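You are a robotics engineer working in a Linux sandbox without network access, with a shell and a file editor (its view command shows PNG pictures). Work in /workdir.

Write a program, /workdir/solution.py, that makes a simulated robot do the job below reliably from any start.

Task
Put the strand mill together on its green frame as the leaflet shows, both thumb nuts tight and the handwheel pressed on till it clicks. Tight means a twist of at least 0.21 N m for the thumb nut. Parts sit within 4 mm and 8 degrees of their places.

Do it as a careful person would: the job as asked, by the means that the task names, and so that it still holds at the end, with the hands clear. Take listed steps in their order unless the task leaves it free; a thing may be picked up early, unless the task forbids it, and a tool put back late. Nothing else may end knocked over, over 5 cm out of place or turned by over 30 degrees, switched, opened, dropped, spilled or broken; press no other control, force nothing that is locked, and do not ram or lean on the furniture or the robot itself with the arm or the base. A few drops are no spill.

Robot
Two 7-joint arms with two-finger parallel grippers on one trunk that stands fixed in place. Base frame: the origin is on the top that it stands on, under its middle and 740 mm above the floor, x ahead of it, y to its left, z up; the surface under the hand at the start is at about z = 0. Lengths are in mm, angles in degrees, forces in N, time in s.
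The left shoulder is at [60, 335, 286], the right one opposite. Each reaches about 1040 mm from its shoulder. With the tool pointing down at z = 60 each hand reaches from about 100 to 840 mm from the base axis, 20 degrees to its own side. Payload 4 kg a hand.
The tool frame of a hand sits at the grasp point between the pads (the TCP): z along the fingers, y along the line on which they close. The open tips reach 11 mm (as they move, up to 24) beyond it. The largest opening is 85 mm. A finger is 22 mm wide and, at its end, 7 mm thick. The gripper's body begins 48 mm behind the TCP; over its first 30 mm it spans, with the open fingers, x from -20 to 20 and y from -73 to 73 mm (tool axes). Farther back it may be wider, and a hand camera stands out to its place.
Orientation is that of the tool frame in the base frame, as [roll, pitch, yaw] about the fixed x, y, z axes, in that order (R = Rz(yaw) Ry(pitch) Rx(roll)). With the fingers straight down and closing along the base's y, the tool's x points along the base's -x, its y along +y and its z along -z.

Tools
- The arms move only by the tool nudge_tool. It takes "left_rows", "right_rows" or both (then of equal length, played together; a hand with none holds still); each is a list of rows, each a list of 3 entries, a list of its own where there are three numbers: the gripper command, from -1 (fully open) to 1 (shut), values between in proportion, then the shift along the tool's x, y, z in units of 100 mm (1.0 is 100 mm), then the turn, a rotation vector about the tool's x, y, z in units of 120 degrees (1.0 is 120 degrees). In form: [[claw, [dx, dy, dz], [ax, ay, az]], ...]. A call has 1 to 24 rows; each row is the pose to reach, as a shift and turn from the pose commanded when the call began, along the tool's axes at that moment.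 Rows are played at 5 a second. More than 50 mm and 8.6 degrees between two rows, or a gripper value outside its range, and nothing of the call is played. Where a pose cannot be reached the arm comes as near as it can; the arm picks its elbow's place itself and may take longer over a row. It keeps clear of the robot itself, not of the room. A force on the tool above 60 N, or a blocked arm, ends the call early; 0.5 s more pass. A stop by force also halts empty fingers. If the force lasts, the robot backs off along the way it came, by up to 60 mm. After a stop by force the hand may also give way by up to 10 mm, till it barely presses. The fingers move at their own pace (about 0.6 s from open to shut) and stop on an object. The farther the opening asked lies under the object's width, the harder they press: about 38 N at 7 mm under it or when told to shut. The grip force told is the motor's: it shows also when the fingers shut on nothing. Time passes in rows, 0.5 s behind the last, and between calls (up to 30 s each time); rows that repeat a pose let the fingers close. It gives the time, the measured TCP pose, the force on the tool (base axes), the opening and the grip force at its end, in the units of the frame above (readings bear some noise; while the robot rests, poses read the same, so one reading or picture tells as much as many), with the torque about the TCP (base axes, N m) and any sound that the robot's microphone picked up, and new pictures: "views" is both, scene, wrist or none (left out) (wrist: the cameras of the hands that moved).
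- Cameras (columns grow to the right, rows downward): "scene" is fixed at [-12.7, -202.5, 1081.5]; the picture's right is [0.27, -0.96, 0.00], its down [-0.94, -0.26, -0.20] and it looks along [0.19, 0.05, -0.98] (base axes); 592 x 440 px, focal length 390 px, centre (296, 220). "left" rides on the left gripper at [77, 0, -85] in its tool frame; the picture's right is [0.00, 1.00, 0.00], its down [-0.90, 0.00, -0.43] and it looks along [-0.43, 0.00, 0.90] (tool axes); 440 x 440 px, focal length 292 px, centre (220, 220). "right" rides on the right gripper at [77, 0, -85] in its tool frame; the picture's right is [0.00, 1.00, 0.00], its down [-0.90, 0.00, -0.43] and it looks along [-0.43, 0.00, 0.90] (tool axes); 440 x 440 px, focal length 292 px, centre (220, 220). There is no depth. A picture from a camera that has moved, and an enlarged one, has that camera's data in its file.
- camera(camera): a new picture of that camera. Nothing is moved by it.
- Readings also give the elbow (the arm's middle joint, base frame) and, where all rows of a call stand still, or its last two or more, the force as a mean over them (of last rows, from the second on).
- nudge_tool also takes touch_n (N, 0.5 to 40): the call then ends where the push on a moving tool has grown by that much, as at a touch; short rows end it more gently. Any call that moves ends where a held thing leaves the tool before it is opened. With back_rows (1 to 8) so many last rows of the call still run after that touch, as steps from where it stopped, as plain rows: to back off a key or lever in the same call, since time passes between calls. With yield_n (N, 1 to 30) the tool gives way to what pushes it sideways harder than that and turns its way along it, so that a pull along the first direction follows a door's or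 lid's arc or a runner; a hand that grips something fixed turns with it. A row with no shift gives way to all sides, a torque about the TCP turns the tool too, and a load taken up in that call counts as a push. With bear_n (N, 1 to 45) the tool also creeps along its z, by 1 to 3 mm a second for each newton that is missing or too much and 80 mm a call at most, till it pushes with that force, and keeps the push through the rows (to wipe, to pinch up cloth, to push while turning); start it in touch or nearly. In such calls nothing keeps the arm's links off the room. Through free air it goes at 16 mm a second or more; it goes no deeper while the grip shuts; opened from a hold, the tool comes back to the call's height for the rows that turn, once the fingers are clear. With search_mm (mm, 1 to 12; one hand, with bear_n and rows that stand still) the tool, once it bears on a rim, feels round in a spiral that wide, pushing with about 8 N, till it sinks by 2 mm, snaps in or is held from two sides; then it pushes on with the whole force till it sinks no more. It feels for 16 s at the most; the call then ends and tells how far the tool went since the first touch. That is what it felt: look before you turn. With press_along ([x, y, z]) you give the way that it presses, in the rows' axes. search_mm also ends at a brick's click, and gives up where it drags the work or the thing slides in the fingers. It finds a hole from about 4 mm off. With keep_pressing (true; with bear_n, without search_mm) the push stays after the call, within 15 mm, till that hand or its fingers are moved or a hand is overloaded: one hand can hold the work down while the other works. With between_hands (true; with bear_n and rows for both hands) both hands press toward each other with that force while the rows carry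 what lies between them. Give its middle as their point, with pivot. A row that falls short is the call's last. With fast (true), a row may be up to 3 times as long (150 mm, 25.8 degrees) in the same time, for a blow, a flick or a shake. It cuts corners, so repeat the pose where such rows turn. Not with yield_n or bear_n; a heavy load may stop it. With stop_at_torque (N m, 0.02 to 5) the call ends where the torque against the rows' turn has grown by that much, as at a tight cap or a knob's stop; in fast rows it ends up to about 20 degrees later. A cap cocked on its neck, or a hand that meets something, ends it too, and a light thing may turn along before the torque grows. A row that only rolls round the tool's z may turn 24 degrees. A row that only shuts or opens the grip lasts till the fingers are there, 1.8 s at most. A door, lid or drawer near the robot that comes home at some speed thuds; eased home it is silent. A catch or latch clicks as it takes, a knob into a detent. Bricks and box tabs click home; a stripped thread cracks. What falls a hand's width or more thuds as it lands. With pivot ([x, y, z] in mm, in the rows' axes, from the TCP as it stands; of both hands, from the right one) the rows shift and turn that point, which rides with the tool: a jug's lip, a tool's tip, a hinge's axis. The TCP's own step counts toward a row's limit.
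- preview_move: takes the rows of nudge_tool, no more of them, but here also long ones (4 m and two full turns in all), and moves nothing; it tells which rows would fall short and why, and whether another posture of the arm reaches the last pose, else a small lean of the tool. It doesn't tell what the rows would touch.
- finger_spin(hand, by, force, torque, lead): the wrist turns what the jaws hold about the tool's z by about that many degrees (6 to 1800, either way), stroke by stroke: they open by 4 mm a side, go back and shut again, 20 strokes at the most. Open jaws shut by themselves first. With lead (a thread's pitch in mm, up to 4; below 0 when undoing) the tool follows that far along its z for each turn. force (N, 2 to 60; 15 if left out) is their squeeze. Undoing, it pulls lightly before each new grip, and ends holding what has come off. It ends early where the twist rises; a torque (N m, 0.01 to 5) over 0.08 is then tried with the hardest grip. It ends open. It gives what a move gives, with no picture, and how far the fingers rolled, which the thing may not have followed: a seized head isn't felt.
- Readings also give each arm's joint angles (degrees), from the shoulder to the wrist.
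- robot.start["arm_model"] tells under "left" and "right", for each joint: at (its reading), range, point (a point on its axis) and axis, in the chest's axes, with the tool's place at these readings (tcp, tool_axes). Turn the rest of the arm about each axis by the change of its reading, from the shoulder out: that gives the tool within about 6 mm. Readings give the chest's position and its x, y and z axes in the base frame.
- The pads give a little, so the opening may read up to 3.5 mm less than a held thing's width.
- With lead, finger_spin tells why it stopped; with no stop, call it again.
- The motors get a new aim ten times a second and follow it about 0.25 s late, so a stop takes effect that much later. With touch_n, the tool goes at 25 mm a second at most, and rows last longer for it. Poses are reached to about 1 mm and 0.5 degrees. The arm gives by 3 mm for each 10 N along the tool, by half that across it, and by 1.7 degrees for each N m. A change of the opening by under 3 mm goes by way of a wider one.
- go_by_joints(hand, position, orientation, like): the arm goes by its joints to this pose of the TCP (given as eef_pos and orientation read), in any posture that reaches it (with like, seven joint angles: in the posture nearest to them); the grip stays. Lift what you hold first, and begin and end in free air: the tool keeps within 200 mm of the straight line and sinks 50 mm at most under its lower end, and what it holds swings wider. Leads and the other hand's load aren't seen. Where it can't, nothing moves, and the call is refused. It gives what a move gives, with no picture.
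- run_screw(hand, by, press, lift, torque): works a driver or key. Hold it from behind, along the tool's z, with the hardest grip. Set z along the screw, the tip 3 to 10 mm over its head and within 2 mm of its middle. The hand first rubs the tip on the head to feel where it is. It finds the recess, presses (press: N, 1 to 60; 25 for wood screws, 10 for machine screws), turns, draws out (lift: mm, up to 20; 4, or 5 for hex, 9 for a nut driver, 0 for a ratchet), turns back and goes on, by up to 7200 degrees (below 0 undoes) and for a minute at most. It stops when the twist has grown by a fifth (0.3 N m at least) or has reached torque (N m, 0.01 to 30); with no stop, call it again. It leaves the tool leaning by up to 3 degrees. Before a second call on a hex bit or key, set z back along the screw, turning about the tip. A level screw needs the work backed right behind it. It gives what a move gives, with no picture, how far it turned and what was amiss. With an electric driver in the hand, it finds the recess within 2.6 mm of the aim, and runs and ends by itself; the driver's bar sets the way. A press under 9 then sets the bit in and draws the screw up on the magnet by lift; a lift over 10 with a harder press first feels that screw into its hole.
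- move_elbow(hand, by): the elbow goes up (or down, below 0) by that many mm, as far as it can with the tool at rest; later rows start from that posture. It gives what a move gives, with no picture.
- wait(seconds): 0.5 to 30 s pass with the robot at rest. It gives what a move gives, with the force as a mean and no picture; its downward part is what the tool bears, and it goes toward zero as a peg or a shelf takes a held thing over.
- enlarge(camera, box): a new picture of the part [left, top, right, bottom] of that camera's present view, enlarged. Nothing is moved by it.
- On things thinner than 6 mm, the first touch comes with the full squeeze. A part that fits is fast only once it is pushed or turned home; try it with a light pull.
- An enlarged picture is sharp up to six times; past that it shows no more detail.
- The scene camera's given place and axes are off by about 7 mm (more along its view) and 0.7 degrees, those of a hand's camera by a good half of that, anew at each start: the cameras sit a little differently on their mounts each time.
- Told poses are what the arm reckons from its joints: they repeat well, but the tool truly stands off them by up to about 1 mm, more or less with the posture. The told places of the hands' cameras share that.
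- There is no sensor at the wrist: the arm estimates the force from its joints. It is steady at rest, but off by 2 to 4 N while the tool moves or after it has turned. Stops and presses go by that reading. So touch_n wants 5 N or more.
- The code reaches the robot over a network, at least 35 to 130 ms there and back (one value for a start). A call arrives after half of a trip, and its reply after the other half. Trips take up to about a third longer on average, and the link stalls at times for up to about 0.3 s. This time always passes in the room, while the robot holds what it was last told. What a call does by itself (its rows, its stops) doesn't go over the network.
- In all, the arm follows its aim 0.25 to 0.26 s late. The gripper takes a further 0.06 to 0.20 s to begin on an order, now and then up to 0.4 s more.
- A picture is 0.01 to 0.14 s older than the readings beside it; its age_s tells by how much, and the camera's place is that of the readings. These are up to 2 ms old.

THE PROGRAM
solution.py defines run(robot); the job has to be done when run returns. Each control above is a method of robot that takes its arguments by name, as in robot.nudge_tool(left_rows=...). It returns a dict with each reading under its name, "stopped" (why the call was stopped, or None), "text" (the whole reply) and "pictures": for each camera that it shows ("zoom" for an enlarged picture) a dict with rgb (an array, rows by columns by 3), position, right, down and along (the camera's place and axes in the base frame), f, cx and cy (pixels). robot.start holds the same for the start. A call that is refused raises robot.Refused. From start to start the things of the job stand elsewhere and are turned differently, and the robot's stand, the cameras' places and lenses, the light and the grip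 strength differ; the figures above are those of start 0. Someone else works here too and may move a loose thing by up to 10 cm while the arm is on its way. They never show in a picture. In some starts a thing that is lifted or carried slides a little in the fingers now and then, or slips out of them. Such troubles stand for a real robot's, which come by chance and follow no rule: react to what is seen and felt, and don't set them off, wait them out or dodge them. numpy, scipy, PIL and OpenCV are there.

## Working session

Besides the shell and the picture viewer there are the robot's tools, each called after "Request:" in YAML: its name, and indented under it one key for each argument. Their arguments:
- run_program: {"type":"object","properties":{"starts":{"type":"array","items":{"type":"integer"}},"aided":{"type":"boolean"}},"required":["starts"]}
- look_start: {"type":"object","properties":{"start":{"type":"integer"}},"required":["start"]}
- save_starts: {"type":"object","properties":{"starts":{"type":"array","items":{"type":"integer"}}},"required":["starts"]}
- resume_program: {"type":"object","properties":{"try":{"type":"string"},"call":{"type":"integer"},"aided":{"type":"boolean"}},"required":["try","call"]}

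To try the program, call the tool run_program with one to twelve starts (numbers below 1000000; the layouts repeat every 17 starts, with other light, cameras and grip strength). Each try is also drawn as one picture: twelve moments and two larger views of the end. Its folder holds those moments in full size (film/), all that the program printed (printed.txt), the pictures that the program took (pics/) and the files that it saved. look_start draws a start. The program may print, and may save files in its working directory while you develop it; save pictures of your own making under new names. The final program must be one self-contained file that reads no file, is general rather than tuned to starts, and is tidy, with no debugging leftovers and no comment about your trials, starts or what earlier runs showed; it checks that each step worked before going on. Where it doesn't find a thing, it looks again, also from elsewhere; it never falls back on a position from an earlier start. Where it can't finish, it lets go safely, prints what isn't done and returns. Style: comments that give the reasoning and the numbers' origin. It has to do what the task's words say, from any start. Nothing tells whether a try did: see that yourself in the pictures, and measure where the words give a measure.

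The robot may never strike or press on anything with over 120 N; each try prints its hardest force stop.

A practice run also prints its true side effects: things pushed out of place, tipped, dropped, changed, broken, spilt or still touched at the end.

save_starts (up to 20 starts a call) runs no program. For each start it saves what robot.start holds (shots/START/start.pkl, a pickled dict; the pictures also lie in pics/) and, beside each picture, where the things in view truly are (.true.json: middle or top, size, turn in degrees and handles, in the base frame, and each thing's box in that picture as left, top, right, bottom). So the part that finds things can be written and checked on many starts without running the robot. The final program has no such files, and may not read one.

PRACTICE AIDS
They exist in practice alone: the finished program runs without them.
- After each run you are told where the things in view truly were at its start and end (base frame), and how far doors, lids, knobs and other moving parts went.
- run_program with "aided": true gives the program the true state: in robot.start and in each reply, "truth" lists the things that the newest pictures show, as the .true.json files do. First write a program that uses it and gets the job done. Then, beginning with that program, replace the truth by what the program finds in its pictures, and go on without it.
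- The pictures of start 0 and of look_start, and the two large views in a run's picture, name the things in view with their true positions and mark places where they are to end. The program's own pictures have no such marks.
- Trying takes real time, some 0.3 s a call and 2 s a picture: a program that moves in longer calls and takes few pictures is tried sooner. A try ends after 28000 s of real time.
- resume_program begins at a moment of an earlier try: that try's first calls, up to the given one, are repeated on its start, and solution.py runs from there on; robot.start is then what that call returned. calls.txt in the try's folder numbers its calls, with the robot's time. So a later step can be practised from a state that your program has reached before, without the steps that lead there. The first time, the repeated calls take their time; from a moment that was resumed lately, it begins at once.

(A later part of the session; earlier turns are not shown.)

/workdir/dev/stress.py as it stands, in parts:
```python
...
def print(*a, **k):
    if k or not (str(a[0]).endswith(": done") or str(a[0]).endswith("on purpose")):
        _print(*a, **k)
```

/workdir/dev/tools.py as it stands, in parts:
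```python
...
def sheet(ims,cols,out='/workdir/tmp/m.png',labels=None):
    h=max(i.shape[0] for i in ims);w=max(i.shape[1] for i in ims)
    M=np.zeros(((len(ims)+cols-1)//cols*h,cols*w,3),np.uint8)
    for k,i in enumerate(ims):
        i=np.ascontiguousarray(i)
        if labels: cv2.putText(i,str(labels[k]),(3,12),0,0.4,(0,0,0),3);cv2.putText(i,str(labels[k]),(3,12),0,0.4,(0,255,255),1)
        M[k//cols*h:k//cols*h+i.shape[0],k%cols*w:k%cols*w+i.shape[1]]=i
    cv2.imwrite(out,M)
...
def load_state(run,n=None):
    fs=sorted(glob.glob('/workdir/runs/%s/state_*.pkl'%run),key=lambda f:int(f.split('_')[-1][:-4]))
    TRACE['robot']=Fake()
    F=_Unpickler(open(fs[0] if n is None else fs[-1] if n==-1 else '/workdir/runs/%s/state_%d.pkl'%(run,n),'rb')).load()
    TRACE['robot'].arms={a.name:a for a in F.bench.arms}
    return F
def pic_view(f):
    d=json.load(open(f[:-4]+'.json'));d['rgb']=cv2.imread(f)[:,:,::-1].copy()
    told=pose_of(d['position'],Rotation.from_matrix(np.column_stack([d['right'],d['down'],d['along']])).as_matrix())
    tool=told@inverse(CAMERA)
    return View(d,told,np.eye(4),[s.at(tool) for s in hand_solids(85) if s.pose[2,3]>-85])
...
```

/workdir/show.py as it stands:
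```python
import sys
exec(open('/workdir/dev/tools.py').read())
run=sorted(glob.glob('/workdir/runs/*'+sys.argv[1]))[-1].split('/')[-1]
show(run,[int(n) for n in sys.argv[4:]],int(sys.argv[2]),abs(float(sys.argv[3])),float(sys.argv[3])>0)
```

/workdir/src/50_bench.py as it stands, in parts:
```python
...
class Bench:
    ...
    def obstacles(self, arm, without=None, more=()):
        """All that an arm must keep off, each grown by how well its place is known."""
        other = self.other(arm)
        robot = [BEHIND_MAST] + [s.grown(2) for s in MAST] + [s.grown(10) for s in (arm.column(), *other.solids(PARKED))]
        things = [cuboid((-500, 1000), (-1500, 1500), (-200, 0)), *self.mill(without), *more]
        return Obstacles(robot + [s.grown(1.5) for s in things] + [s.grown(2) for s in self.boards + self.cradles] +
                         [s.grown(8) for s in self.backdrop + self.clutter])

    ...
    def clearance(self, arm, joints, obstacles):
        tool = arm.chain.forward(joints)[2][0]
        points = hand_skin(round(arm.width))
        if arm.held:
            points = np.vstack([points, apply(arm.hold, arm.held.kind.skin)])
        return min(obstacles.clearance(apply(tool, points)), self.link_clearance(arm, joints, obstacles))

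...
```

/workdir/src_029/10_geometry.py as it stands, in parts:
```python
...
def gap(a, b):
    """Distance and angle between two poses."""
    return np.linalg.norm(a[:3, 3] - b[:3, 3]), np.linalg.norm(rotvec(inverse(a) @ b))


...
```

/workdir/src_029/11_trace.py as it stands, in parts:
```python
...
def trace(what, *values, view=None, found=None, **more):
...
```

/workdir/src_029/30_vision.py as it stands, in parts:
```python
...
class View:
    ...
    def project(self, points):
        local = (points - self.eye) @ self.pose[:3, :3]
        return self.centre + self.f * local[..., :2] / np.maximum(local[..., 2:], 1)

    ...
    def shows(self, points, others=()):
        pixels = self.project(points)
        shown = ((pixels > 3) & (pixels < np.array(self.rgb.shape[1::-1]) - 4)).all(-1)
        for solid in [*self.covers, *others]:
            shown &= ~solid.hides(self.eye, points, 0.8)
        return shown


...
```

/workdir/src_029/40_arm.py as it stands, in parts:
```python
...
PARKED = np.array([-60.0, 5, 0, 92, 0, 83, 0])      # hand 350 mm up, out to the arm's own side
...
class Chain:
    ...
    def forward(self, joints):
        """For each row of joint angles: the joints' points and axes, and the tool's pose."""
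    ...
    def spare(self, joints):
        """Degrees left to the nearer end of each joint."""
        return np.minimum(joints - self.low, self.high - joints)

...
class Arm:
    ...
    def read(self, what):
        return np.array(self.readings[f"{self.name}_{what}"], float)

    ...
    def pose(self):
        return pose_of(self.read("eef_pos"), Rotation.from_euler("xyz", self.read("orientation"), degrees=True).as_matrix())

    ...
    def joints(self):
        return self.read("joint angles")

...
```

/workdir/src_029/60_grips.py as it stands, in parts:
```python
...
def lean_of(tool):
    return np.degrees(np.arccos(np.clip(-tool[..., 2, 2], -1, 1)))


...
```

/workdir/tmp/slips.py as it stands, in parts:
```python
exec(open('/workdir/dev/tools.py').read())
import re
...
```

Request:
run_program:
  starts: [199,200,201,202,203,204,207,209,211,215]

```text
start 199: the program ran to its end; ended at 2028 s after 742 calls; force stops 0; side effects: none; picture: runs/030_start199/film.png
truly, at the start (base frame, mm): brass bearing block middle [175.0, 3.0, 8.0], turned 76.0 degrees; black spacer block middle [188.0, 83.0, 16.0], turned -155.0 degrees; brass bearing block middle [206.0, 338.0, 18.0], turned -91.0 degrees; brass bearing block middle [264.0, 209.0, 18.0], turned 110.0 degrees; black spacer block middle [412.0, 305.0, 16.0], turned 106.0 degrees; brass bearing block middle [306.0, 336.0, 18.0], turned -91.0 degrees; top plate middle [421.0, 62.0, 15.0], turned -87.0 degrees; silver grooved roller middle [222.0, -239.0, 32.0], turned 5.0 degrees; white grooved roller middle [289.0, -228.0, 32.0], turned -1.0 degrees; thumb nut middle [152.0, -61.0, 8.0], turned -96.0 degrees; thumb nut middle [366.0, -78.0, 8.0], turned 66.0 degrees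; red handwheel middle [368.0, -314.0, 38.0], turned -178.0 degrees; block board middle [255.0, 267.0, 5.0], turned -91.0 degrees; roller board middle [297.0, -237.0, 17.0], turned -88.0 degrees; mill leaflet middle [609.0, 31.0, 133.0], turned -94.0 degrees
truly, at the end (base frame, mm): brass bearing block middle [270.0, 80.0, 42.0], turned 90.0 degrees; black spacer block middle [270.0, 81.0, 64.0], turned 90.0 degrees; brass bearing block middle [270.0, -60.0, 87.0], turned -90.0 degrees; brass bearing block middle [271.0, -60.0, 42.0], turned 90.0 degrees; black spacer block middle [270.0, -60.0, 64.0], turned -89.0 degrees; top plate middle [270.0, 11.0, 109.0], turned -91.0 degrees; silver grooved roller middle [270.0, 2.0, 49.0], turned -180.0 degrees; white grooved roller middle [270.0, 10.0, 80.0], turned 0.0 degrees; thumb nut middle [246.0, 80.0, 109.0], turned 122.0 degrees; thumb nut middle [294.0, -60.0, 109.0], turned -118.0 degrees; red handwheel middle [271.0, -96.0, 49.0], turned -180.0 degrees; red gift box middle [305.0, -705.0, 26.0], turned -90.0 degrees; gold divider middle [219.0, -475.0, 22.0], turned -90.0 degrees; gold divider middle [255.0, -475.0, 22.0], turned -90.0 degrees; gold divider middle [291.0, -475.0, 22.0], turned -90.0 degrees; gold divider middle [327.0, -475.0, 22.0], turned -90.0 degrees
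right thumb nut: go_by_joints was refused: it found no way there; nothing moved
right thumb nut: go_by_joints was refused: it found no way there; nothing moved
The strand mill is together.

start 200: the program ran to its end; ended at 2686 s after 1169 calls; force stops 0; side effects: sm nut1 on the floor; picture: runs/030_start200/film.png
truly, at the start (base frame, mm): brass bearing block middle [443.0, 270.0, 8.0], turned 125.0 degrees; black spacer block middle [105.0, -3.0, 16.0], turned -149.0 degrees; brass bearing block middle [207.0, 265.0, 18.0], turned -90.0 degrees; brass bearing block middle [305.0, 76.0, 9.0], turned 115.0 degrees; black spacer block middle [51.0, 151.0, 16.0], turned 15.0 degrees; brass bearing block middle [307.0, 265.0, 18.0], turned -90.0 degrees; top plate middle [375.0, -20.0, 15.0], turned -84.0 degrees; silver grooved roller middle [192.0, -298.0, 32.0], turned 6.0 degrees; white grooved roller middle [258.0, -286.0, 32.0], turned 0.0 degrees; thumb nut middle [414.0, -191.0, 8.0], turned -163.0 degrees; thumb nut middle [68.0, -187.0, 8.0], turned -57.0 degrees; red handwheel middle [339.0, -371.0, 38.0], turned -177.0 degrees; mill leaflet middle [565.0, -8.0, 133.0], turned -86.0 degrees; roller board middle [267.0, -295.0, 17.0], turned -87.0 degrees; block board middle [257.0, 195.0, 5.0], turned -90.0 degrees
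truly, at the end (base frame, mm): brass bearing block middle [220.0, 30.0, 42.0], turned 90.0 degrees; black spacer block middle [220.0, 30.0, 64.0], turned 90.0 degrees; brass bearing block middle [220.0, 31.0, 87.0], turned -90.0 degrees; brass bearing block middle [220.0, -110.0, 42.0], turned -90.0 degrees; black spacer block middle [220.0, -110.0, 65.0], turned -90.0 degrees; brass bearing block middle [220.0, -110.0, 88.0], turned 90.0 degrees; top plate middle [221.0, -39.0, 109.0], turned 90.0 degrees; silver grooved roller middle [220.0, -49.0, 49.0], turned -2.0 degrees; white grooved roller middle [220.0, -40.0, 80.0], turned 180.0 degrees; thumb nut middle [196.0, 30.0, 109.0], turned 21.0 degrees; red handwheel middle [339.0, -371.0, 38.0], turned -177.0 degrees; gold divider middle [241.0, -525.0, 22.0], turned -90.0 degrees; gold divider middle [205.0, -525.0, 22.0], turned -90.0 degrees; gold divider middle [277.0, -525.0, 22.0], turned -90.0 degrees; gold divider middle [169.0, -525.0, 22.0], turned -90.0 degrees; red gift box middle [255.0, -755.0, 26.0], turned -90.0 degrees
solution.py:263: UserWarning: Gimbal lock detected. Setting third angle to zero since it is not possible to uniquely determine all angles.
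  print("%s %s%s (cpu %.0f)" % (what, " ".join(_short(v) for v in values), tag, time.process_time()), file=TRACE["file"], flush=True)
right thumb nut: no thumb nut is to be seen
right thumb nut: no thumb nut is to be seen
right thumb nut: the thumb nut cannot be made out where it lay
right thumb nut: the thumb nut no longer lies where it did
right thumb nut: the thumb nut cannot be made out where it lay
right thumb nut: no thumb nut is to be seen
right thumb nut: no thumb nut is to be seen
right thumb nut: no thumb nut is to be seen
right thumb nut: the thumb nut cannot be made out where it lay
right thumb nut: no thumb nut is to be seen
NOT DONE: right thumb nut, handwheel

start 201: the program ran to its end; ended at 1600 s after 542 calls; force stops 0; side effects: none; picture: runs/030_start201/film.png
truly, at the start (base frame, mm): brass bearing block middle [262.0, 145.0, 18.0], turned 119.0 degrees; black spacer block middle [37.0, 144.0, 16.0], turned -12.0 degrees; brass bearing block middle [281.0, 453.0, 18.0], turned -106.0 degrees; brass bearing block middle [114.0, 67.0, 8.0], turned 74.0 degrees; black spacer block middle [251.0, 293.0, 26.0], turned -172.0 degrees; brass bearing block middle [377.0, 426.0, 18.0], turned -106.0 degrees; top plate middle [384.0, 20.0, 15.0], turned -97.0 degrees; silver grooved roller middle [146.0, -158.0, 32.0], turned 4.0 degrees; white grooved roller middle [212.0, -148.0, 32.0], turned -3.0 degrees; thumb nut middle [437.0, 163.0, 8.0], turned -169.0 degrees; thumb nut middle [148.0, 118.0, 8.0], turned -176.0 degrees; red handwheel middle [289.0, -237.0, 38.0], turned -179.0 degrees; mill leaflet middle [608.0, -1.0, 133.0], turned -92.0 degrees; block board middle [310.0, 372.0, 5.0], turned -106.0 degrees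; roller board middle [221.0, -158.0, 17.0], turned -89.0 degrees
truly, at the end (base frame, mm): black spacer block middle [270.0, 40.0, 64.0], turned -90.0 degrees; brass bearing block middle [269.0, 39.0, 87.0], turned -90.0 degrees; brass bearing block middle [270.0, 39.0, 42.0], turned 90.0 degrees; black spacer block middle [270.0, 181.0, 64.0], turned 90.0 degrees; top plate middle [270.0, 111.0, 109.0], turned 90.0 degrees; white grooved roller middle [270.0, 110.0, 80.0], turned 180.0 degrees; thumb nut middle [294.0, 40.0, 109.0], turned 103.0 degrees; thumb nut middle [246.0, 180.0, 109.0], turned 100.0 degrees; red handwheel middle [270.0, 5.0, 49.0], turned 180.0 degrees; red gift box middle [305.0, -605.0, 26.0], turned -90.0 degrees; orange laddu middle [240.0, -764.0, 23.0], turned 90.0 degrees; orange laddu middle [313.0, -764.0, 23.0], turned -129.0 degrees; square steel tray middle [313.0, -837.0, 6.0], turned -90.0 degrees; gold divider middle [219.0, -375.0, 22.0], turned -90.0 degrees; gold divider middle [255.0, -375.0, 22.0], turned -90.0 degrees; gold divider middle [291.0, -375.0, 22.0], turned -90.0 degrees
The strand mill is together.

start 202: the program ran to its end; ended at 2313 s after 873 calls; force stops 0; side effects: none; picture: runs/030_start202/film.png
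truly, at the start (base frame, mm): brass bearing block middle [96.0, 50.0, 8.0], turned 157.0 degrees; black spacer block middle [107.0, -46.0, 16.0], turned 143.0 degrees; brass bearing block middle [227.0, 333.0, 18.0], turned -82.0 degrees; brass bearing block middle [65.0, 141.0, 8.0], turned 2.0 degrees; black spacer block middle [437.0, 151.0, 16.0], turned 31.0 degrees; brass bearing block middle [326.0, 347.0, 18.0], turned -82.0 degrees; top plate middle [399.0, -5.0, 15.0], turned -73.0 degrees; silver grooved roller middle [258.0, -224.0, 32.0], turned -6.0 degrees; white grooved roller middle [325.0, -226.0, 32.0], turned -12.0 degrees; thumb nut middle [96.0, -155.0, 8.0], turned -142.0 degrees; thumb nut middle [283.0, 9.0, 18.0], turned 82.0 degrees; red handwheel middle [387.0, -326.0, 38.0], turned 171.0 degrees; mill leaflet middle [609.0, -55.0, 133.0], turned -95.0 degrees; block board middle [286.0, 271.0, 5.0], turned -82.0 degrees; roller board middle [332.0, -237.0, 17.0], turned -99.0 degrees
truly, at the end (base frame, mm): black spacer block middle [270.0, -61.0, 64.0], turned 90.0 degrees; brass bearing block middle [270.0, -60.0, 42.0], turned 90.0 degrees; black spacer block middle [270.0, 80.0, 64.0], turned 90.0 degrees; brass bearing block middle [270.0, -59.0, 87.0], turned -90.0 degrees; top plate middle [270.0, 10.0, 109.0], turned -90.0 degrees; silver grooved roller middle [270.0, 2.0, 49.0], turned 180.0 degrees; white grooved roller middle [270.0, 11.0, 80.0], turned 0.0 degrees; thumb nut middle [246.0, 80.0, 109.0], turned 128.0 degrees; thumb nut middle [294.0, -60.0, 109.0], turned -48.0 degrees; red handwheel middle [270.0, -96.0, 49.0], turned 171.0 degrees; red gift box middle [305.0, -705.0, 26.0], turned -90.0 degrees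; gold divider middle [219.0, -475.0, 22.0], turned -90.0 degrees; gold divider middle [255.0, -475.0, 22.0], turned -90.0 degrees; gold divider middle [291.0, -475.0, 22.0], turned -90.0 degrees; gold divider middle [327.0, -475.0, 22.0], turned -90.0 degrees; divider rack middle [273.0, -475.0, 9.0], turned -90.0 degrees
left lower bearing block: the brass bearing block is not seen where it lay
solution.py:263: UserWarning: Gimbal lock detected. Setting third angle to zero since it is not possible to uniquely determine all angles.
  print("%s %s%s (cpu %.0f)" % (what, " ".join(_short(v) for v in values), tag, time.process_time()), file=TRACE["file"], flush=True)
right upper bearing block: no brass bearing block is to be seen
right thumb nut: go_by_joints was refused: it found no way there; nothing moved
right thumb nut: go_by_joints was refused: it found no way there; nothing moved
The strand mill is together.

start 203: the program ran to its end; ended at 2150 s after 769 calls; force stops 0; side effects: none; picture: runs/030_start203/film.png
truly, at the start (base frame, mm): brass bearing block middle [18.0, 115.0, 8.0], turned 20.0 degrees; black spacer block middle [260.0, 17.0, 26.0], turned -159.0 degrees; brass bearing block middle [233.0, 336.0, 18.0], turned -84.0 degrees; brass bearing block middle [121.0, 61.0, 8.0], turned 65.0 degrees; black spacer block middle [378.0, 125.0, 16.0], turned 82.0 degrees; brass bearing block middle [333.0, 347.0, 18.0], turned -84.0 degrees; top plate middle [388.0, 2.0, 15.0], turned -93.0 degrees; silver grooved roller middle [255.0, -221.0, 32.0], turned 1.0 degrees; white grooved roller middle [323.0, -214.0, 32.0], turned -5.0 degrees; thumb nut middle [426.0, 173.0, 8.0], turned -73.0 degrees; thumb nut middle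 [42.0, -94.0, 8.0], turned -66.0 degrees; red handwheel middle [396.0, -305.0, 38.0], turned 178.0 degrees; mill leaflet middle [563.0, 20.0, 133.0], turned -89.0 degrees; block board middle [291.0, 272.0, 5.0], turned -84.0 degrees; roller board middle [330.0, -224.0, 17.0], turned -92.0 degrees
truly, at the end (base frame, mm): brass bearing block middle [270.0, -60.0, 42.0], turned -90.0 degrees; black spacer block middle [270.0, -60.0, 64.0], turned -90.0 degrees; brass bearing block middle [270.0, 80.0, 42.0], turned 90.0 degrees; black spacer block middle [270.0, 80.0, 64.0], turned -90.0 degrees; brass bearing block middle [270.0, -59.0, 87.0], turned -90.0 degrees; top plate middle [270.0, 11.0, 109.0], turned 90.0 degrees; silver grooved roller middle [270.0, 3.0, 49.0], turned -180.0 degrees; white grooved roller middle [270.0, 9.0, 80.0], turned -180.0 degrees; thumb nut middle [294.0, -60.0, 109.0], turned -10.0 degrees; thumb nut middle [246.0, 80.0, 109.0], turned -144.0 degrees; red handwheel middle [270.0, -95.0, 49.0], turned -180.0 degrees; red gift box middle [305.0, -705.0, 26.0], turned -90.0 degrees; gold divider middle [219.0, -475.0, 22.0], turned -90.0 degrees; gold divider middle [255.0, -475.0, 22.0], turned -90.0 degrees; gold divider middle [291.0, -475.0, 22.0], turned -90.0 degrees; gold divider middle [327.0, -475.0, 22.0], turned -90.0 degrees
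The strand mill is together.

start 204: the program ran to its end; ended at 3154 s after 1176 calls; force stops 0; side effects: none; picture: runs/030_start204/film.png
truly, at the start (base frame, mm): brass bearing block middle [46.0, -202.0, 8.0], turned 177.0 degrees; black spacer block middle [195.0, 176.0, 26.0], turned -56.0 degrees; brass bearing block middle [239.0, 246.0, 18.0], turned -90.0 degrees; brass bearing block middle [364.0, 187.0, 18.0], turned -52.0 degrees; black spacer block middle [154.0, -3.0, 16.0], turned -136.0 degrees; brass bearing block middle [339.0, 247.0, 18.0], turned -90.0 degrees; top plate middle [400.0, -76.0, 15.0], turned -91.0 degrees; silver grooved roller middle [224.0, -351.0, 32.0], turned 4.0 degrees; white grooved roller middle [291.0, -341.0, 32.0], turned -3.0 degrees; thumb nut middle [321.0, -145.0, 18.0], turned 176.0 degrees; thumb nut middle [411.0, -206.0, 8.0], turned 73.0 degrees; red handwheel middle [368.0, -429.0, 38.0], turned -179.0 degrees; mill leaflet middle [581.0, -108.0, 133.0], turned -81.0 degrees; block board middle [289.0, 176.0, 5.0], turned -90.0 degrees; window lid middle [465.0, -575.0, 17.0], turned -90.0 degrees; gold divider middle [327.0, -575.0, 22.0], turned -90.0 degrees
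truly, at the end (base frame, mm): brass bearing block middle [270.0, -160.0, 42.0], turned -90.0 degrees; black spacer block middle [270.0, -20.0, 64.0], turned 90.0 degrees; brass bearing block middle [270.0, -20.0, 42.0], turned -90.0 degrees; black spacer block middle [270.0, -160.0, 64.0], turned 90.0 degrees; brass bearing block middle [269.0, -160.0, 87.0], turned -90.0 degrees; top plate middle [271.0, -90.0, 109.0], turned -90.0 degrees; silver grooved roller middle [270.0, -100.0, 49.0], turned -180.0 degrees; thumb nut middle [246.0, -20.0, 109.0], turned -116.0 degrees; thumb nut middle [294.0, -160.0, 109.0], turned 68.0 degrees; red handwheel middle [365.0, -482.0, 11.0], turned 31.0 degrees; gold divider middle [219.0, -575.0, 22.0], turned -90.0 degrees; gold divider middle [255.0, -575.0, 22.0], turned -90.0 degrees; gold divider middle [291.0, -575.0, 22.0], turned -90.0 degrees; gold divider middle [327.0, -575.0, 22.0], turned -90.0 degrees; divider rack middle [273.0, -575.0, 9.0], turned -90.0 degrees; red gift box middle [305.0, -805.0, 26.0], turned -90.0 degrees
solution.py:263: UserWarning: Gimbal lock detected. Setting third angle to zero since it is not possible to uniquely determine all angles.
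  print("%s %s%s (cpu %.0f)" % (what, " ".join(_short(v) for v in values), tag, time.process_time()), file=TRACE["file"], flush=True)
handwheel: no handwheel is to be seen
handwheel: no handwheel is to be seen
handwheel: no handwheel is to be seen
handwheel: no handwheel is to be seen
handwheel: no handwheel is to be seen
handwheel: no handwheel is to be seen
handwheel: no handwheel is to be seen
handwheel: no handwheel is to be seen
handwheel: no handwheel is to be seen
NOT DONE: handwheel

start 207: the program ran to its end; ended at 4444 s after 1914 calls; force stops 0; side effects: none; picture: runs/030_start207/film.png
truly, at the start (base frame, mm): brass bearing block middle [412.0, 188.0, 8.0], turned 135.0 degrees; black spacer block middle [90.0, -217.0, 16.0], turned 33.0 degrees; brass bearing block middle [124.0, 171.0, 18.0], turned -78.0 degrees; brass bearing block middle [107.0, 11.0, 17.0], turned 122.0 degrees; black spacer block middle [464.0, 71.0, 16.0], turned 141.0 degrees; brass bearing block middle [222.0, 191.0, 18.0], turned -78.0 degrees; top plate middle [354.0, -151.0, 15.0], turned -90.0 degrees; silver grooved roller middle [183.0, -376.0, 32.0], turned 1.0 degrees; white grooved roller middle [250.0, -369.0, 32.0], turned -5.0 degrees; thumb nut middle [-7.0, -236.0, 8.0], turned -141.0 degrees; thumb nut middle [383.0, -374.0, 8.0], turned 139.0 degrees; red handwheel middle [323.0, -462.0, 38.0], turned 178.0 degrees; mill leaflet middle [537.0, -210.0, 133.0], turned -86.0 degrees; roller board middle [257.0, -380.0, 17.0], turned -92.0 degrees
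truly, at the end (base frame, mm): brass bearing block middle [220.0, -210.0, 42.0], turned -90.0 degrees; black spacer block middle [220.0, -210.0, 65.0], turned -90.0 degrees; brass bearing block middle [220.0, -70.0, 87.0], turned 90.0 degrees; brass bearing block middle [220.0, -70.0, 42.0], turned 90.0 degrees; black spacer block middle [220.0, -69.0, 64.0], turned 90.0 degrees; brass bearing block middle [219.0, -210.0, 88.0], turned -90.0 degrees; top plate middle [221.0, -139.0, 109.0], turned -90.0 degrees; silver grooved roller middle [220.0, -149.0, 49.0], turned 180.0 degrees; white grooved roller middle [220.0, -141.0, 80.0], turned 0.0 degrees; thumb nut middle [24.0, -40.0, 8.0], turned -148.0 degrees; thumb nut middle [196.0, -70.0, 109.0], turned -10.0 degrees; red handwheel middle [320.0, -461.0, 38.0], turned -2.0 degrees; gold divider middle [241.0, -625.0, 22.0], turned -90.0 degrees; gold divider middle [205.0, -625.0, 22.0], turned -90.0 degrees; gold divider middle [277.0, -625.0, 22.0], turned -90.0 degrees; gold divider middle [169.0, -625.0, 22.0], turned -90.0 degrees
silver roller: go_by_joints was refused: it found no way there; nothing moved
silver roller: go_by_joints was refused: it found no way there; nothing moved
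right spacer block: the left arm has no clear way
right spacer block: the left arm has no clear way
right spacer block: the black spacer block is not seen where it lay
right spacer block: the black spacer block no longer lies where it did
left thumb nut: the left arm has no clear way
left thumb nut: go_by_joints was refused: it found no way there; nothing moved
left thumb nut: go_by_joints was refused: it found no way there; nothing moved
left thumb nut: go_by_joints was refused: it found no way there; nothing moved
solution.py:263: UserWarning: Gimbal lock detected. Setting third angle to zero since it is not possible to uniquely determine all angles.
  print("%s %s%s (cpu %.0f)" % (what, " ".join(_short(v) for v in values), tag, time.process_time()), file=TRACE["file"], flush=True)
right thumb nut: no thumb nut is to be seen
right thumb nut: the thumb nut no longer lies where it did
right thumb nut: no thumb nut is to be seen
right thumb nut: no thumb nut is to be seen
right thumb nut: no thumb nut is to be seen
right thumb nut: no thumb nut is to be seen
right thumb nut: no thumb nut is to be seen
right thumb nut: no thumb nut is to be seen
right thumb nut: no thumb nut is to be seen
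right thumb nut: no thumb nut is to be seen
NOT DONE: right thumb nut, handwheel

start 209: the program ran to its end; ended at 2228 s after 789 calls; force stops 0; side effects: none; picture: runs/030_start209/film.png
truly, at the start (base frame, mm): brass bearing block middle [291.0, 426.0, 8.0], turned 145.0 degrees; black spacer block middle [105.0, 20.0, 16.0], turned 107.0 degrees; brass bearing block middle [211.0, 324.0, 18.0], turned -89.0 degrees; brass bearing block middle [356.0, 159.0, 18.0], turned -151.0 degrees; black spacer block middle [213.0, -21.0, 26.0], turned -79.0 degrees; brass bearing block middle [311.0, 325.0, 18.0], turned -89.0 degrees; top plate middle [326.0, 25.0, 15.0], turned -92.0 degrees; silver grooved roller middle [198.0, -238.0, 32.0], turned 2.0 degrees; white grooved roller middle [265.0, -233.0, 32.0], turned -5.0 degrees; thumb nut middle [325.0, -243.0, 18.0], turned 156.0 degrees; thumb nut middle [307.0, -100.0, 8.0], turned 0.0 degrees; red handwheel middle [337.0, -326.0, 38.0], turned 177.0 degrees; mill leaflet middle [537.0, 48.0, 133.0], turned -79.0 degrees; block board middle [262.0, 254.0, 5.0], turned -89.0 degrees; roller board middle [273.0, -243.0, 17.0], turned -93.0 degrees
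truly, at the end (base frame, mm): brass bearing block middle [220.0, -60.0, 42.0], turned -90.0 degrees; black spacer block middle [220.0, 80.0, 64.0], turned -90.0 degrees; black spacer block middle [220.0, -60.0, 64.0], turned -90.0 degrees; brass bearing block middle [219.0, -59.0, 87.0], turned -90.0 degrees; top plate middle [221.0, 11.0, 109.0], turned 90.0 degrees; silver grooved roller middle [220.0, 3.0, 49.0], turned 0.0 degrees; white grooved roller middle [220.0, 10.0, 80.0], turned 180.0 degrees; thumb nut middle [244.0, -60.0, 109.0], turned 78.0 degrees; thumb nut middle [196.0, 80.0, 109.0], turned -175.0 degrees; red handwheel middle [220.0, -95.0, 49.0], turned 180.0 degrees; red gift box middle [255.0, -705.0, 26.0], turned -90.0 degrees; gold divider middle [241.0, -475.0, 22.0], turned -90.0 degrees; gold divider middle [205.0, -475.0, 22.0], turned -90.0 degrees; gold divider middle [277.0, -475.0, 22.0], turned -90.0 degrees; gold divider middle [169.0, -475.0, 22.0], turned -90.0 degrees; divider rack middle [223.0, -475.0, 9.0], turned -90.0 degrees
left spacer block: the black spacer block is not seen where it lay
right upper bearing block: go_by_joints was refused: it found no way there; nothing moved
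right upper bearing block: go_by_joints was refused: it found no way there; nothing moved
left thumb nut: the thumb nut is not seen where it lay
left thumb nut: the thumb nut no longer lies where it did
The strand mill is together.

start 211: the program ran to its end; ended at 2527 s after 817 calls; force stops 0; side effects: none; picture: runs/030_start211/film.png
truly, at the start (base frame, mm): brass bearing block middle [149.0, 122.0, 8.0], turned -66.0 degrees; black spacer block middle [376.0, 69.0, 26.0], turned 94.0 degrees; brass bearing block middle [280.0, 209.0, 18.0], turned -82.0 degrees; brass bearing block middle [194.0, -124.0, 14.0], turned 96.0 degrees; black spacer block middle [462.0, 332.0, 16.0], turned -106.0 degrees; brass bearing block middle [380.0, 223.0, 18.0], turned -82.0 degrees; top plate middle [429.0, -70.0, 15.0], turned -84.0 degrees; silver grooved roller middle [212.0, -338.0, 32.0], turned 12.0 degrees; white grooved roller middle [277.0, -319.0, 32.0], turned 5.0 degrees; thumb nut middle [290.0, -71.0, 18.0], turned -137.0 degrees; thumb nut middle [450.0, -235.0, 8.0], turned 134.0 degrees; red handwheel middle [365.0, -396.0, 38.0], turned -172.0 degrees; block board middle [339.0, 147.0, 5.0], turned -82.0 degrees; roller board middle [286.0, -327.0, 17.0], turned -82.0 degrees; mill leaflet middle [624.0, -70.0, 133.0], turned -87.0 degrees
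truly, at the end (base frame, mm): brass bearing block middle [270.0, -20.0, 42.0], turned -90.0 degrees; black spacer block middle [270.0, -19.0, 64.0], turned -90.0 degrees; brass bearing block middle [270.0, -160.0, 42.0], turned 90.0 degrees; black spacer block middle [270.0, -160.0, 64.0], turned -90.0 degrees; brass bearing block middle [270.0, -160.0, 87.0], turned 90.0 degrees; top plate middle [271.0, -89.0, 109.0], turned -90.0 degrees; white grooved roller middle [270.0, -90.0, 80.0], turned -180.0 degrees; thumb nut middle [246.0, -20.0, 109.0], turned 59.0 degrees; thumb nut middle [294.0, -160.0, 109.0], turned 150.0 degrees; red handwheel middle [270.0, -196.0, 49.0], turned 4.0 degrees; gold divider middle [219.0, -575.0, 22.0], turned -90.0 degrees; gold divider middle [255.0, -575.0, 22.0], turned -90.0 degrees; gold divider middle [291.0, -575.0, 22.0], turned -90.0 degrees; gold divider middle [327.0, -575.0, 22.0], turned -90.0 degrees; divider rack middle [273.0, -575.0, 9.0], turned -90.0 degrees; red gift box middle [305.0, -805.0, 26.0], turned -90.0 degrees
left lower bearing block: the brass bearing block is not seen where it lay
left lower bearing block: the brass bearing block no longer lies where it did
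handwheel: stopped in row 7 (left hand): the arm was blocked; the commanded pose is now the measured one
The strand mill is together.

start 215: the program ran to its end; ended at 2364 s after 876 calls; force stops 0; side effects: none; picture: runs/030_start215/film.png
truly, at the start (base frame, mm): brass bearing block middle [134.0, 80.0, 8.0], turned 47.0 degrees; black spacer block middle [265.0, -26.0, 26.0], turned -178.0 degrees; brass bearing block middle [313.0, 289.0, 18.0], turned -104.0 degrees; brass bearing block middle [274.0, 175.0, 18.0], turned -164.0 degrees; black spacer block middle [364.0, 152.0, 26.0], turned -167.0 degrees; brass bearing block middle [410.0, 264.0, 18.0], turned -104.0 degrees; top plate middle [378.0, -30.0, 15.0], turned 87.0 degrees; silver grooved roller middle [282.0, -271.0, 32.0], turned 12.0 degrees; white grooved roller middle [347.0, -252.0, 32.0], turned 5.0 degrees; thumb nut middle [121.0, -32.0, 8.0], turned 89.0 degrees; thumb nut middle [216.0, -68.0, 18.0], turned 114.0 degrees; red handwheel middle [436.0, -329.0, 38.0], turned -171.0 degrees; mill leaflet middle [605.0, -94.0, 133.0], turned -86.0 degrees; block board middle [344.0, 209.0, 5.0], turned -104.0 degrees; roller board middle [356.0, -261.0, 17.0], turned -81.0 degrees
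truly, at the end (base frame, mm): brass bearing block middle [270.0, -110.0, 42.0], turned 90.0 degrees; black spacer block middle [270.0, -111.0, 64.0], turned 90.0 degrees; brass bearing block middle [270.0, 30.0, 87.0], turned -89.0 degrees; brass bearing block middle [270.0, 29.0, 42.0], turned -90.0 degrees; black spacer block middle [270.0, 30.0, 64.0], turned -90.0 degrees; brass bearing block middle [270.0, -110.0, 87.0], turned -90.0 degrees; top plate middle [269.0, -41.0, 109.0], turned 90.0 degrees; silver grooved roller middle [270.0, -48.0, 49.0], turned 0.0 degrees; white grooved roller middle [270.0, -41.0, 80.0], turned -180.0 degrees; thumb nut middle [294.0, -110.0, 109.0], turned -131.0 degrees; thumb nut middle [246.0, 30.0, 109.0], turned 15.0 degrees; red handwheel middle [269.0, -146.0, 49.0], turned 180.0 degrees; gold divider middle [219.0, -525.0, 22.0], turned -90.0 degrees; gold divider middle [255.0, -525.0, 22.0], turned -90.0 degrees; gold divider middle [291.0, -525.0, 22.0], turned -90.0 degrees; gold divider middle [327.0, -525.0, 22.0], turned -90.0 degrees
right lower bearing block: stopped (right hand): the held thing left the tool; the commanded pose is now the measured one
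right spacer block: the black spacer block has shifted in the fingers
The strand mill is together.
```

```bash
cd /workdir; for r in runs/030_*; do echo -n "$r $(grep -c ^DROP $r/trace.txt); "; done; echo; grep -h ^still runs/030_*/trace.txt | awk '{print $(NF-3)}' | sort -n | uniq -c | head -20 | tr '\n' ' '; echo; for s in 200 204 207; do echo == $s; n=$(grep -n ^DROP runs/030_start$s/trace.txt | tail -1 | cut -d: -f1); sed -n "$((n-5)),\$p" runs/030_start$s/trace.txt | grep -v "^still\|^try\|^approach\|^hold" | head -12 | cut -c1-170; done
```

```text
runs/030_start199 6; runs/030_start200 4; runs/030_start201 2; runs/030_start202 4; runs/030_start203 6; runs/030_start204 6; runs/030_start207 6; runs/030_start209 6; runs/030_start211 6; runs/030_start215 8; 
      1 0.38       1 0.42       1 0.45       1 0.46       1 0.64       1 0.74       1 0.75       2 0.76       1 0.77       1 0.78       1 0.79       1 0.82       1 0.83       4 0.84       6 0.85       3 0.86       2 0.87       3 0.88       2 0.89       3 0.90 
== 200
plan thumb nut left <-0.0 -0.0 11.2 | 180.0 0.0 60.0> 28.00 46.00 0.01 0.00 <196.9 29.8 116.0 | 0.0 0.0 90.1> (cpu 225)
shut 28.10 28.00 <414.1 -191.2 26.7 | 179.9 -0.1 78.3> <414.1 -191.4 26.4 | 180.0 -0.0 78.3> [-0.50 -1.00 0.00] (cpu 226)
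DROP thumb nut <414.3 -191.3 126.6 | 179.9 -0.1 78.3> (cpu 228)
call 561 nudge_tool  [heard: thud] (cpu 228)
TROUBLE let fall on purpose (cpu 228)
search [415.58 -193.50 10.00] [26.33 26.33] [thumb nut] [thumb nut <414.3 -193.3 12.0 | -3.5 2.0 179.9>] #138 (cpu 230)
search [412.35 -533.09 10.00] [27.09 12.72] [thumb nut] None #139 (cpu 231)
search [341.68 -352.59 38.07] [59.05 21.95] [thumb nut] None #141 (cpu 233)
search [258.75 -134.19 10.00] [34.83 12.14] [thumb nut] None #142 (cpu 235)
search [408.62 -533.32 10.00] [27.71 12.93] [thumb nut] None #143 (cpu 236)
search [340.73 -352.56 39.94] [53.99 20.56] [thumb nut] None #144 (cpu 238)
search [167.05 -488.37 10.00] [87.76 12.30] [thumb nut] None #145 (cpu 239)
== 204
plan handwheel right <3.7 -6.5 14.0 | 164.8 9.7 -92.6> 56.00 74.00 17.96 17.96 <270.0 -185.0 49.0 | 0.0 0.0 -0.0> (cpu 336)
shut 55.20 56.00 <372.0 -424.3 52.6 | 164.1 9.8 -92.7> <371.9 -424.5 52.0 | 164.2 9.8 -92.8> [-0.30 -1.10 -0.40] (cpu 337)
DROP handwheel <398.7 -424.3 148.7 | 164.3 9.7 -92.7> (cpu 338)
call 775 nudge_tool  [heard: thud] (cpu 338)
TROUBLE let fall on purpose (cpu 338)
search [355.27 -471.06 10.00] [60.36 22.81] [handwheel] None #191 (cpu 351)
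TROUBLE no handwheel is to be seen (cpu 352)
search [353.62 -472.34 10.00] [62.99 24.28] [handwheel] None #192 (cpu 361)
TROUBLE no handwheel is to be seen (cpu 362)
search [355.45 -471.28 10.00] [58.48 21.29] [handwheel] None #193 (cpu 374)
TROUBLE no handwheel is to be seen (cpu 376)
search [355.58 -470.91 10.00] [60.08 22.88] [handwheel] None #194 (cpu 386)
== 207
plan thumb nut right <-0.0 0.0 11.2 | 180.0 0.0 180.0> 28.00 46.00 0.00 0.00 <196.2 -69.8 116.0 | 0.0 0.0 -60.0> (cpu 413)
shut 27.60 28.00 <384.4 -374.2 26.4 | -179.9 0.0 -167.3> <384.1 -374.6 26.3 | -180.0 0.1 -167.7> [0.40 0.50 0.10] (cpu 413)
DROP thumb nut <384.4 -363.0 128.9 | 179.4 -0.1 -160.5> (cpu 415)
TROUBLE let fall on purpose (cpu 415)
search [414.54 -632.74 10.00] [14.86 26.00] [thumb nut] None #183 (cpu 417)
search [372.40 -424.00 10.00] [27.59 27.60] [thumb nut] [thumb nut <372.6 -427.1 -5.6 | 175.4 1.1 -0.0>] #184 (cpu 419)
search [322.08 -443.69 36.20] [26.83 58.39] [thumb nut] None #186 (cpu 421)
search [242.76 -473.77 10.00] [15.24 20.87] [thumb nut] None #187 (cpu 422)
search [260.34 -386.52 10.00] [58.26 25.00] [thumb nut] None #188 (cpu 423)
search [174.14 -395.68 10.00] [11.08 22.69] [thumb nut] None #189 (cpu 425)
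search [175.16 -226.96 10.00] [18.79 21.67] [thumb nut] None #190 (cpu 426)
search [-132.99 -342.51 10.00] [55.94 35.31] [thumb nut] None #191 (cpu 428)
```

```bash
cd /workdir && grep -h "^DROP thumb" runs/030_start200/trace.txt runs/030_start207/trace.txt | cut -c1-100; grep -B7 -A4 "TROUBLE.*blocked" runs/030_start211/trace.txt | cut -c1-190; grep ^search runs/030_start204/trace.txt | tail -12 | cut -c1-80; python3 show.py 030_start204 3 1 191 192 195
```

```text
DROP thumb nut <95.4 -164.4 146.7 | -179.9 0.1 134.1> (cpu 210)
DROP thumb nut <414.3 -191.3 126.6 | 179.9 -0.1 78.3> (cpu 228)
DROP thumb nut <85.6 -154.7 139.2 | 175.0 0.2 120.3> (cpu 385)
DROP thumb nut <384.4 -363.0 128.9 | 179.4 -0.1 -160.5> (cpu 415)
sight <-0.4 -0.2 -0.0 | -0.0 -0.0 -0.3> 0.79 #194 (cpu 590)
hold <6.2 -0.3 -3.3 | 0.0 6.9 -0.2> [0.95 0.92] 55.50 #195 (cpu 591)
call 768 nudge_tool stopped in row 9 (left hand): the force on the tool changed by as much as was asked [] (cpu 591)
felt <-1.0 -100.3 50.9 | -0.2 0.0 -0.5> 5.06 [0.10 1.10 2.90] (cpu 591)
call 769 nudge_tool stopped in row 2 (left hand): it sank and bears again, or is held from two sides [the left tool went since the first touch: [0.2, 10.3, 1.7]] (cpu 591)
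felt <-0.7 -89.7 52.5 | -0.5 0.0 -0.4> -5.54 [1.40 -2.10 0.90] (cpu 591)
call 772 nudge_tool stopped in row 7 (left hand): the arm was blocked [stops so far: 1] (cpu 591)
TROUBLE stopped in row 7 (left hand): the arm was blocked; the commanded pose is now the measured one (cpu 591)
try 772 (cpu 591)
hold <-5.5 0.1 7.8 | -0.1 -32.6 0.1> [0.82 0.36] 54.80 #196 (cpu 593)
call 780 nudge_tool stopped in row 9 (left hand): the force on the tool changed by as much as was asked [stops so far: 1] (cpu 593)
set down <409.0 -120.2 42.5 | -179.5 -35.6 89.6> <408.6 -120.0 42.3 | -179.9 -35.7 89.8> [0.10 -0.10 2.40] (cpu 593)
search [274.73 123.20 10.00] [66.53 20.62] [brass bearing block] [brass bearing 
search [465.68 -584.07 10.00] [15.05 29.48] [thumb nut] None #170 (cpu 315)
search [404.01 -211.68 10.00] [26.00 25.99] [thumb nut] [thumb nut <403.9 -211.9
search [355.27 -471.06 10.00] [60.36 22.81] [handwheel] None #191 (cpu 351)
search [353.62 -472.34 10.00] [62.99 24.28] [handwheel] None #192 (cpu 361)
search [355.45 -471.28 10.00] [58.48 21.29] [handwheel] None #193 (cpu 374)
search [355.58 -470.91 10.00] [60.08 22.88] [handwheel] None #194 (cpu 386)
search [355.52 -470.65 10.00] [60.02 22.85] [handwheel] None #195 (cpu 398)
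search [355.00 -469.89 10.00] [58.72 22.81] [handwheel] None #196 (cpu 407)
search [355.08 -469.84 10.00] [58.50 21.30] [handwheel] None #197 (cpu 418)
search [355.13 -469.37 10.00] [57.17 19.83] [handwheel] None #198 (cpu 430)
search [355.27 -470.30 10.00] [58.64 22.82] [handwheel] None #199 (cpu 439)
```

View /workdir/tmp/m.png

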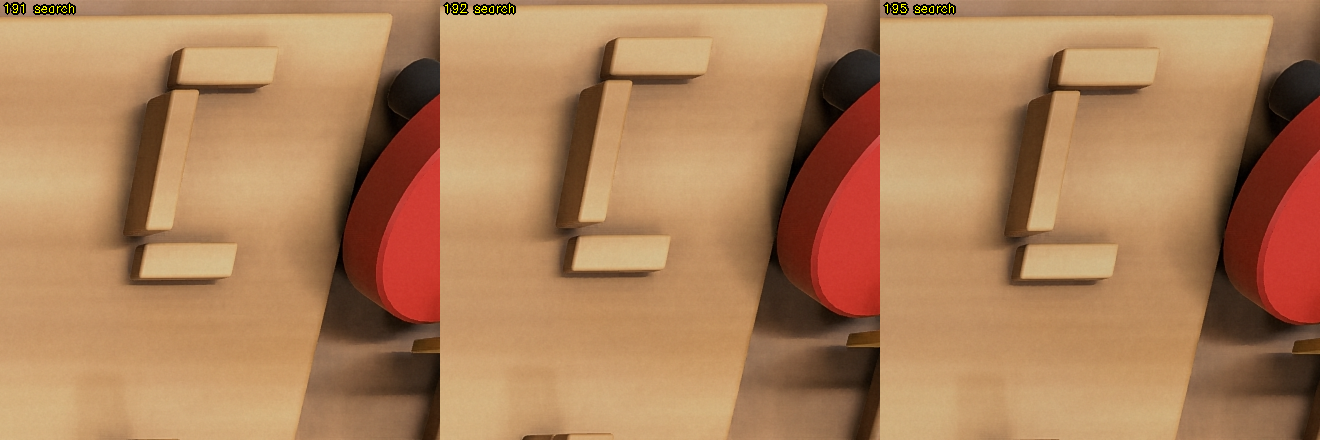

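```bash
cd /workdir && cat > tmp/v.py <<'E'
exec(open('/workdir/dev/tools.py').read())
def crops(run,P,after,n,half=40):
    out=[];eyes=[]
    for f in sorted(glob.glob(f'/workdir/runs/{run}/pics/*.png'),key=lambda f:int(f.split('/')[-1].split('_')[0])):
        if int(f.split('/')[-1].split('_')[0])<after or 'zoom' in f: continue
        v=pic_view(f)
        if not v.shows(np.array([P]))[0] or any(np.linalg.norm(v.eye-e)<50 for e in eyes): continue
        eyes.append(v.eye);u=v.project(np.array(P))
        im=cv2.resize(cv2.getRectSubPix(np.ascontiguousarray(v.rgb[:,:,::-1]),(2*half,2*half),tuple(u)),None,fx=3,fy=3,interpolation=cv2.INTER_CUBIC)
        cv2.putText(im,f.split('/')[-1],(2,12),0,.4,(0,255,255));out.append(im)
        if len(out)==n: break
    return out
a=crops('030_start207',[24.,-40,8],1000,6);b=crops('030_start204',[365.,-482,11],778,6)
sheet(a+b,6)
E
python3 tmp/v.py
```

```text
(no output)
```

View /workdir/tmp/m.png

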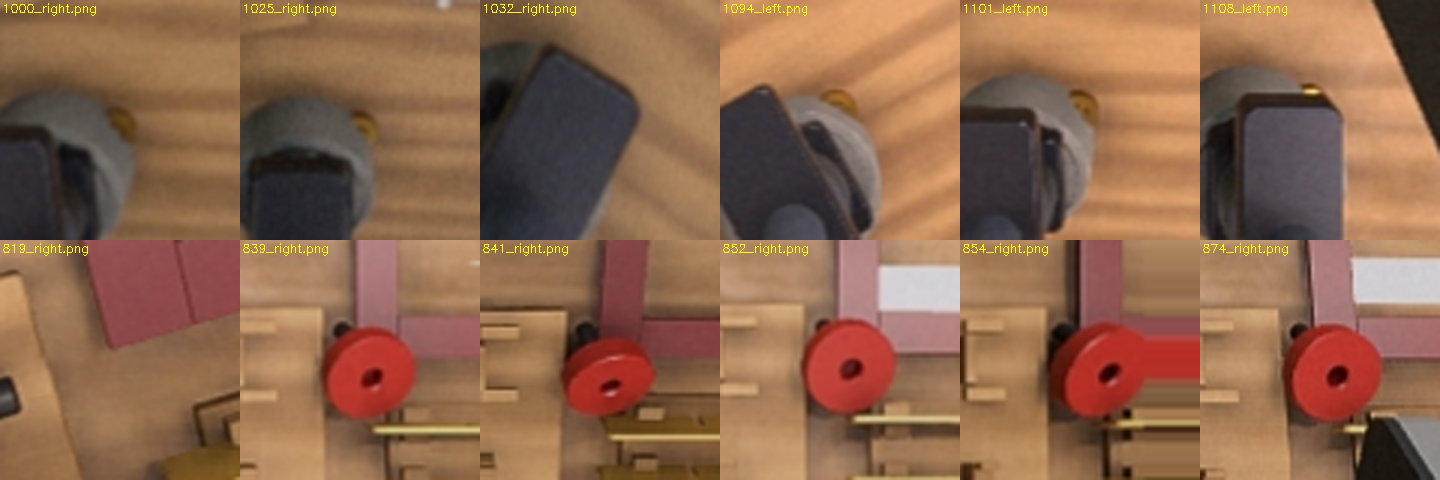

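```bash
cd /workdir && cat > tmp/ref.py <<'E'
exec(open('/workdir/dev/tools.py').read())
import re
for f in sorted(glob.glob('runs/030_*/trace.txt')+glob.glob('runs/028_start29/trace.txt')):
    run=f.split('/')[1];L=open(f).read().split('\n')
    for i,l in enumerate(L):
        if l.startswith('TROUBLE') and ('no way' in l or 'clear way' in l):
            n=int(re.match(r'try (\d+)',L[i+1]).group(1));F=load_state(run,n)
            prev=L[i-1].split()[0]
            for a in F.bench.arms:
                if gap(a.pose,a.chain.forward(PARKED)[2][0])[0]>10:
                    print(run[9:],n,l[8:22],'after',prev,a.name,a.held and a.held.kind.name[:6],'q',a.joints.round(),'tcp',a.pose[:3,3].round(),'lean',round(float(lean_of(a.pose))),'spare',a.chain.spare(a.joints).min().round(1),'room',round(F.bench.clearance(a,a.joints,F.bench.obstacles(a)),1))
print(a.chain.low,a.chain.high)
E
python3 tmp/ref.py; sed -n '595,612p' runs/030_start199/calls.txt | tr '\n' ';'
```

```text
29 510 go_by_joints w after hold left thumb  q [ 27.  16.   0. 123. 113. -52. -16.] tcp [289. -40. 246.] lean 49 spare 21.6 room 30.0
199 648 go_by_joints w after hold right thumb  q [ 13.  13.  -5. 112.  90. -38. -56.] tcp [530.  14. 381.] lean 64 spare 33.1 room 30.0
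199 654 go_by_joints w after try right thumb  q [ 15.  13.  -4. 109.  68. -20. -62.] tcp [619. -33. 411.] lean 67 spare 35.6 room 30.0
202 714 go_by_joints w after hold right thumb  q [ 70.  35.  -2. 111. -84. -28.   5.] tcp [381. 175. 153.] lean 45 spare 33.6 room 30.0
202 721 go_by_joints w after try right thumb  q [ 72.  26. -10. 106. -83. -19.  17.] tcp [258. 289. 270.] lean 52 spare 39.1 room 30.0
207 220 go_by_joints w after hold left silver q [ 63.  53.  23.  41.  80. -44. -16.] tcp [ 411. -513.  490.] lean 83 spare 39.1 room 26.8
207 226 go_by_joints w after try left silver q [ 62.  47.  17.  53.  65. -28. -30.] tcp [ 492. -475.  514.] lean 88 spare 50.8 room 30.0
207 347 the left arm h after draw left None q [  86.   32.    2.   79.   -7.   66. -122.] tcp [  81. -208.  223.] lean 6 spare 51.2 room 19.2
207 358 the left arm h after draw left None q [  84.   32.    0.   78.   -6.   66. -122.] tcp [  82. -207.  226.] lean 7 spare 50.8 room 20.3
207 997 go_by_joints w after hold left thumb  q [ 22.  21.  -4. 121. 111. -53. -24.] tcp [302. -51. 232.] lean 51 spare 23.6 room 30.0
207 1004 go_by_joints w after try left thumb  q [ 16.   5.  -2. 133.  95. -40. -24.] tcp [372.  17. 283.] lean 53 spare 12.3 room 30.0
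207 1010 go_by_joints w after try left thumb  q [ 19.   9.  -3. 131.  73. -23. -26.] tcp [461.  42. 272.] lean 52 spare 14.3 room 29.2
209 537 go_by_joints w after hold right brass  q [ 56.  44.  -3. 102.  80. -22. -28.] tcp [299. 286. 112.] lean 45 spare 43.5 room 30.0
209 544 go_by_joints w after try right brass  q [ 61.  44. -11.  95.  87.  10. -12.] tcp [342. 310. 124.] lean 41 spare 50.3 room 30.0
[-175. -126. -175.    2. -175. -117. -175.] [175. 126. 175. 145. 175. 117. 175.]
595 1566.9 s go_by_joints;596 1570.1 s go_by_joints;597 1572.9 s go_by_joints;598 1574.8 s go_by_joints;599 1574.8 s camera;600 1575.0 s enlarge;601 1580.5 s go_by_joints;602 1580.6 s enlarge;603 1585.4 s nudge_tool;604 1589.6 s go_by_joints;605 1593.7 s go_by_joints;606 1594.8 s go_by_joints;607 1595.6 s nudge_tool;608 1595.7 s enlarge;609 1597.4 s nudge_tool;610 1597.5 s enlarge;611 1600.6 s nudge_tool;612 1602.0 s nudge_tool;
```

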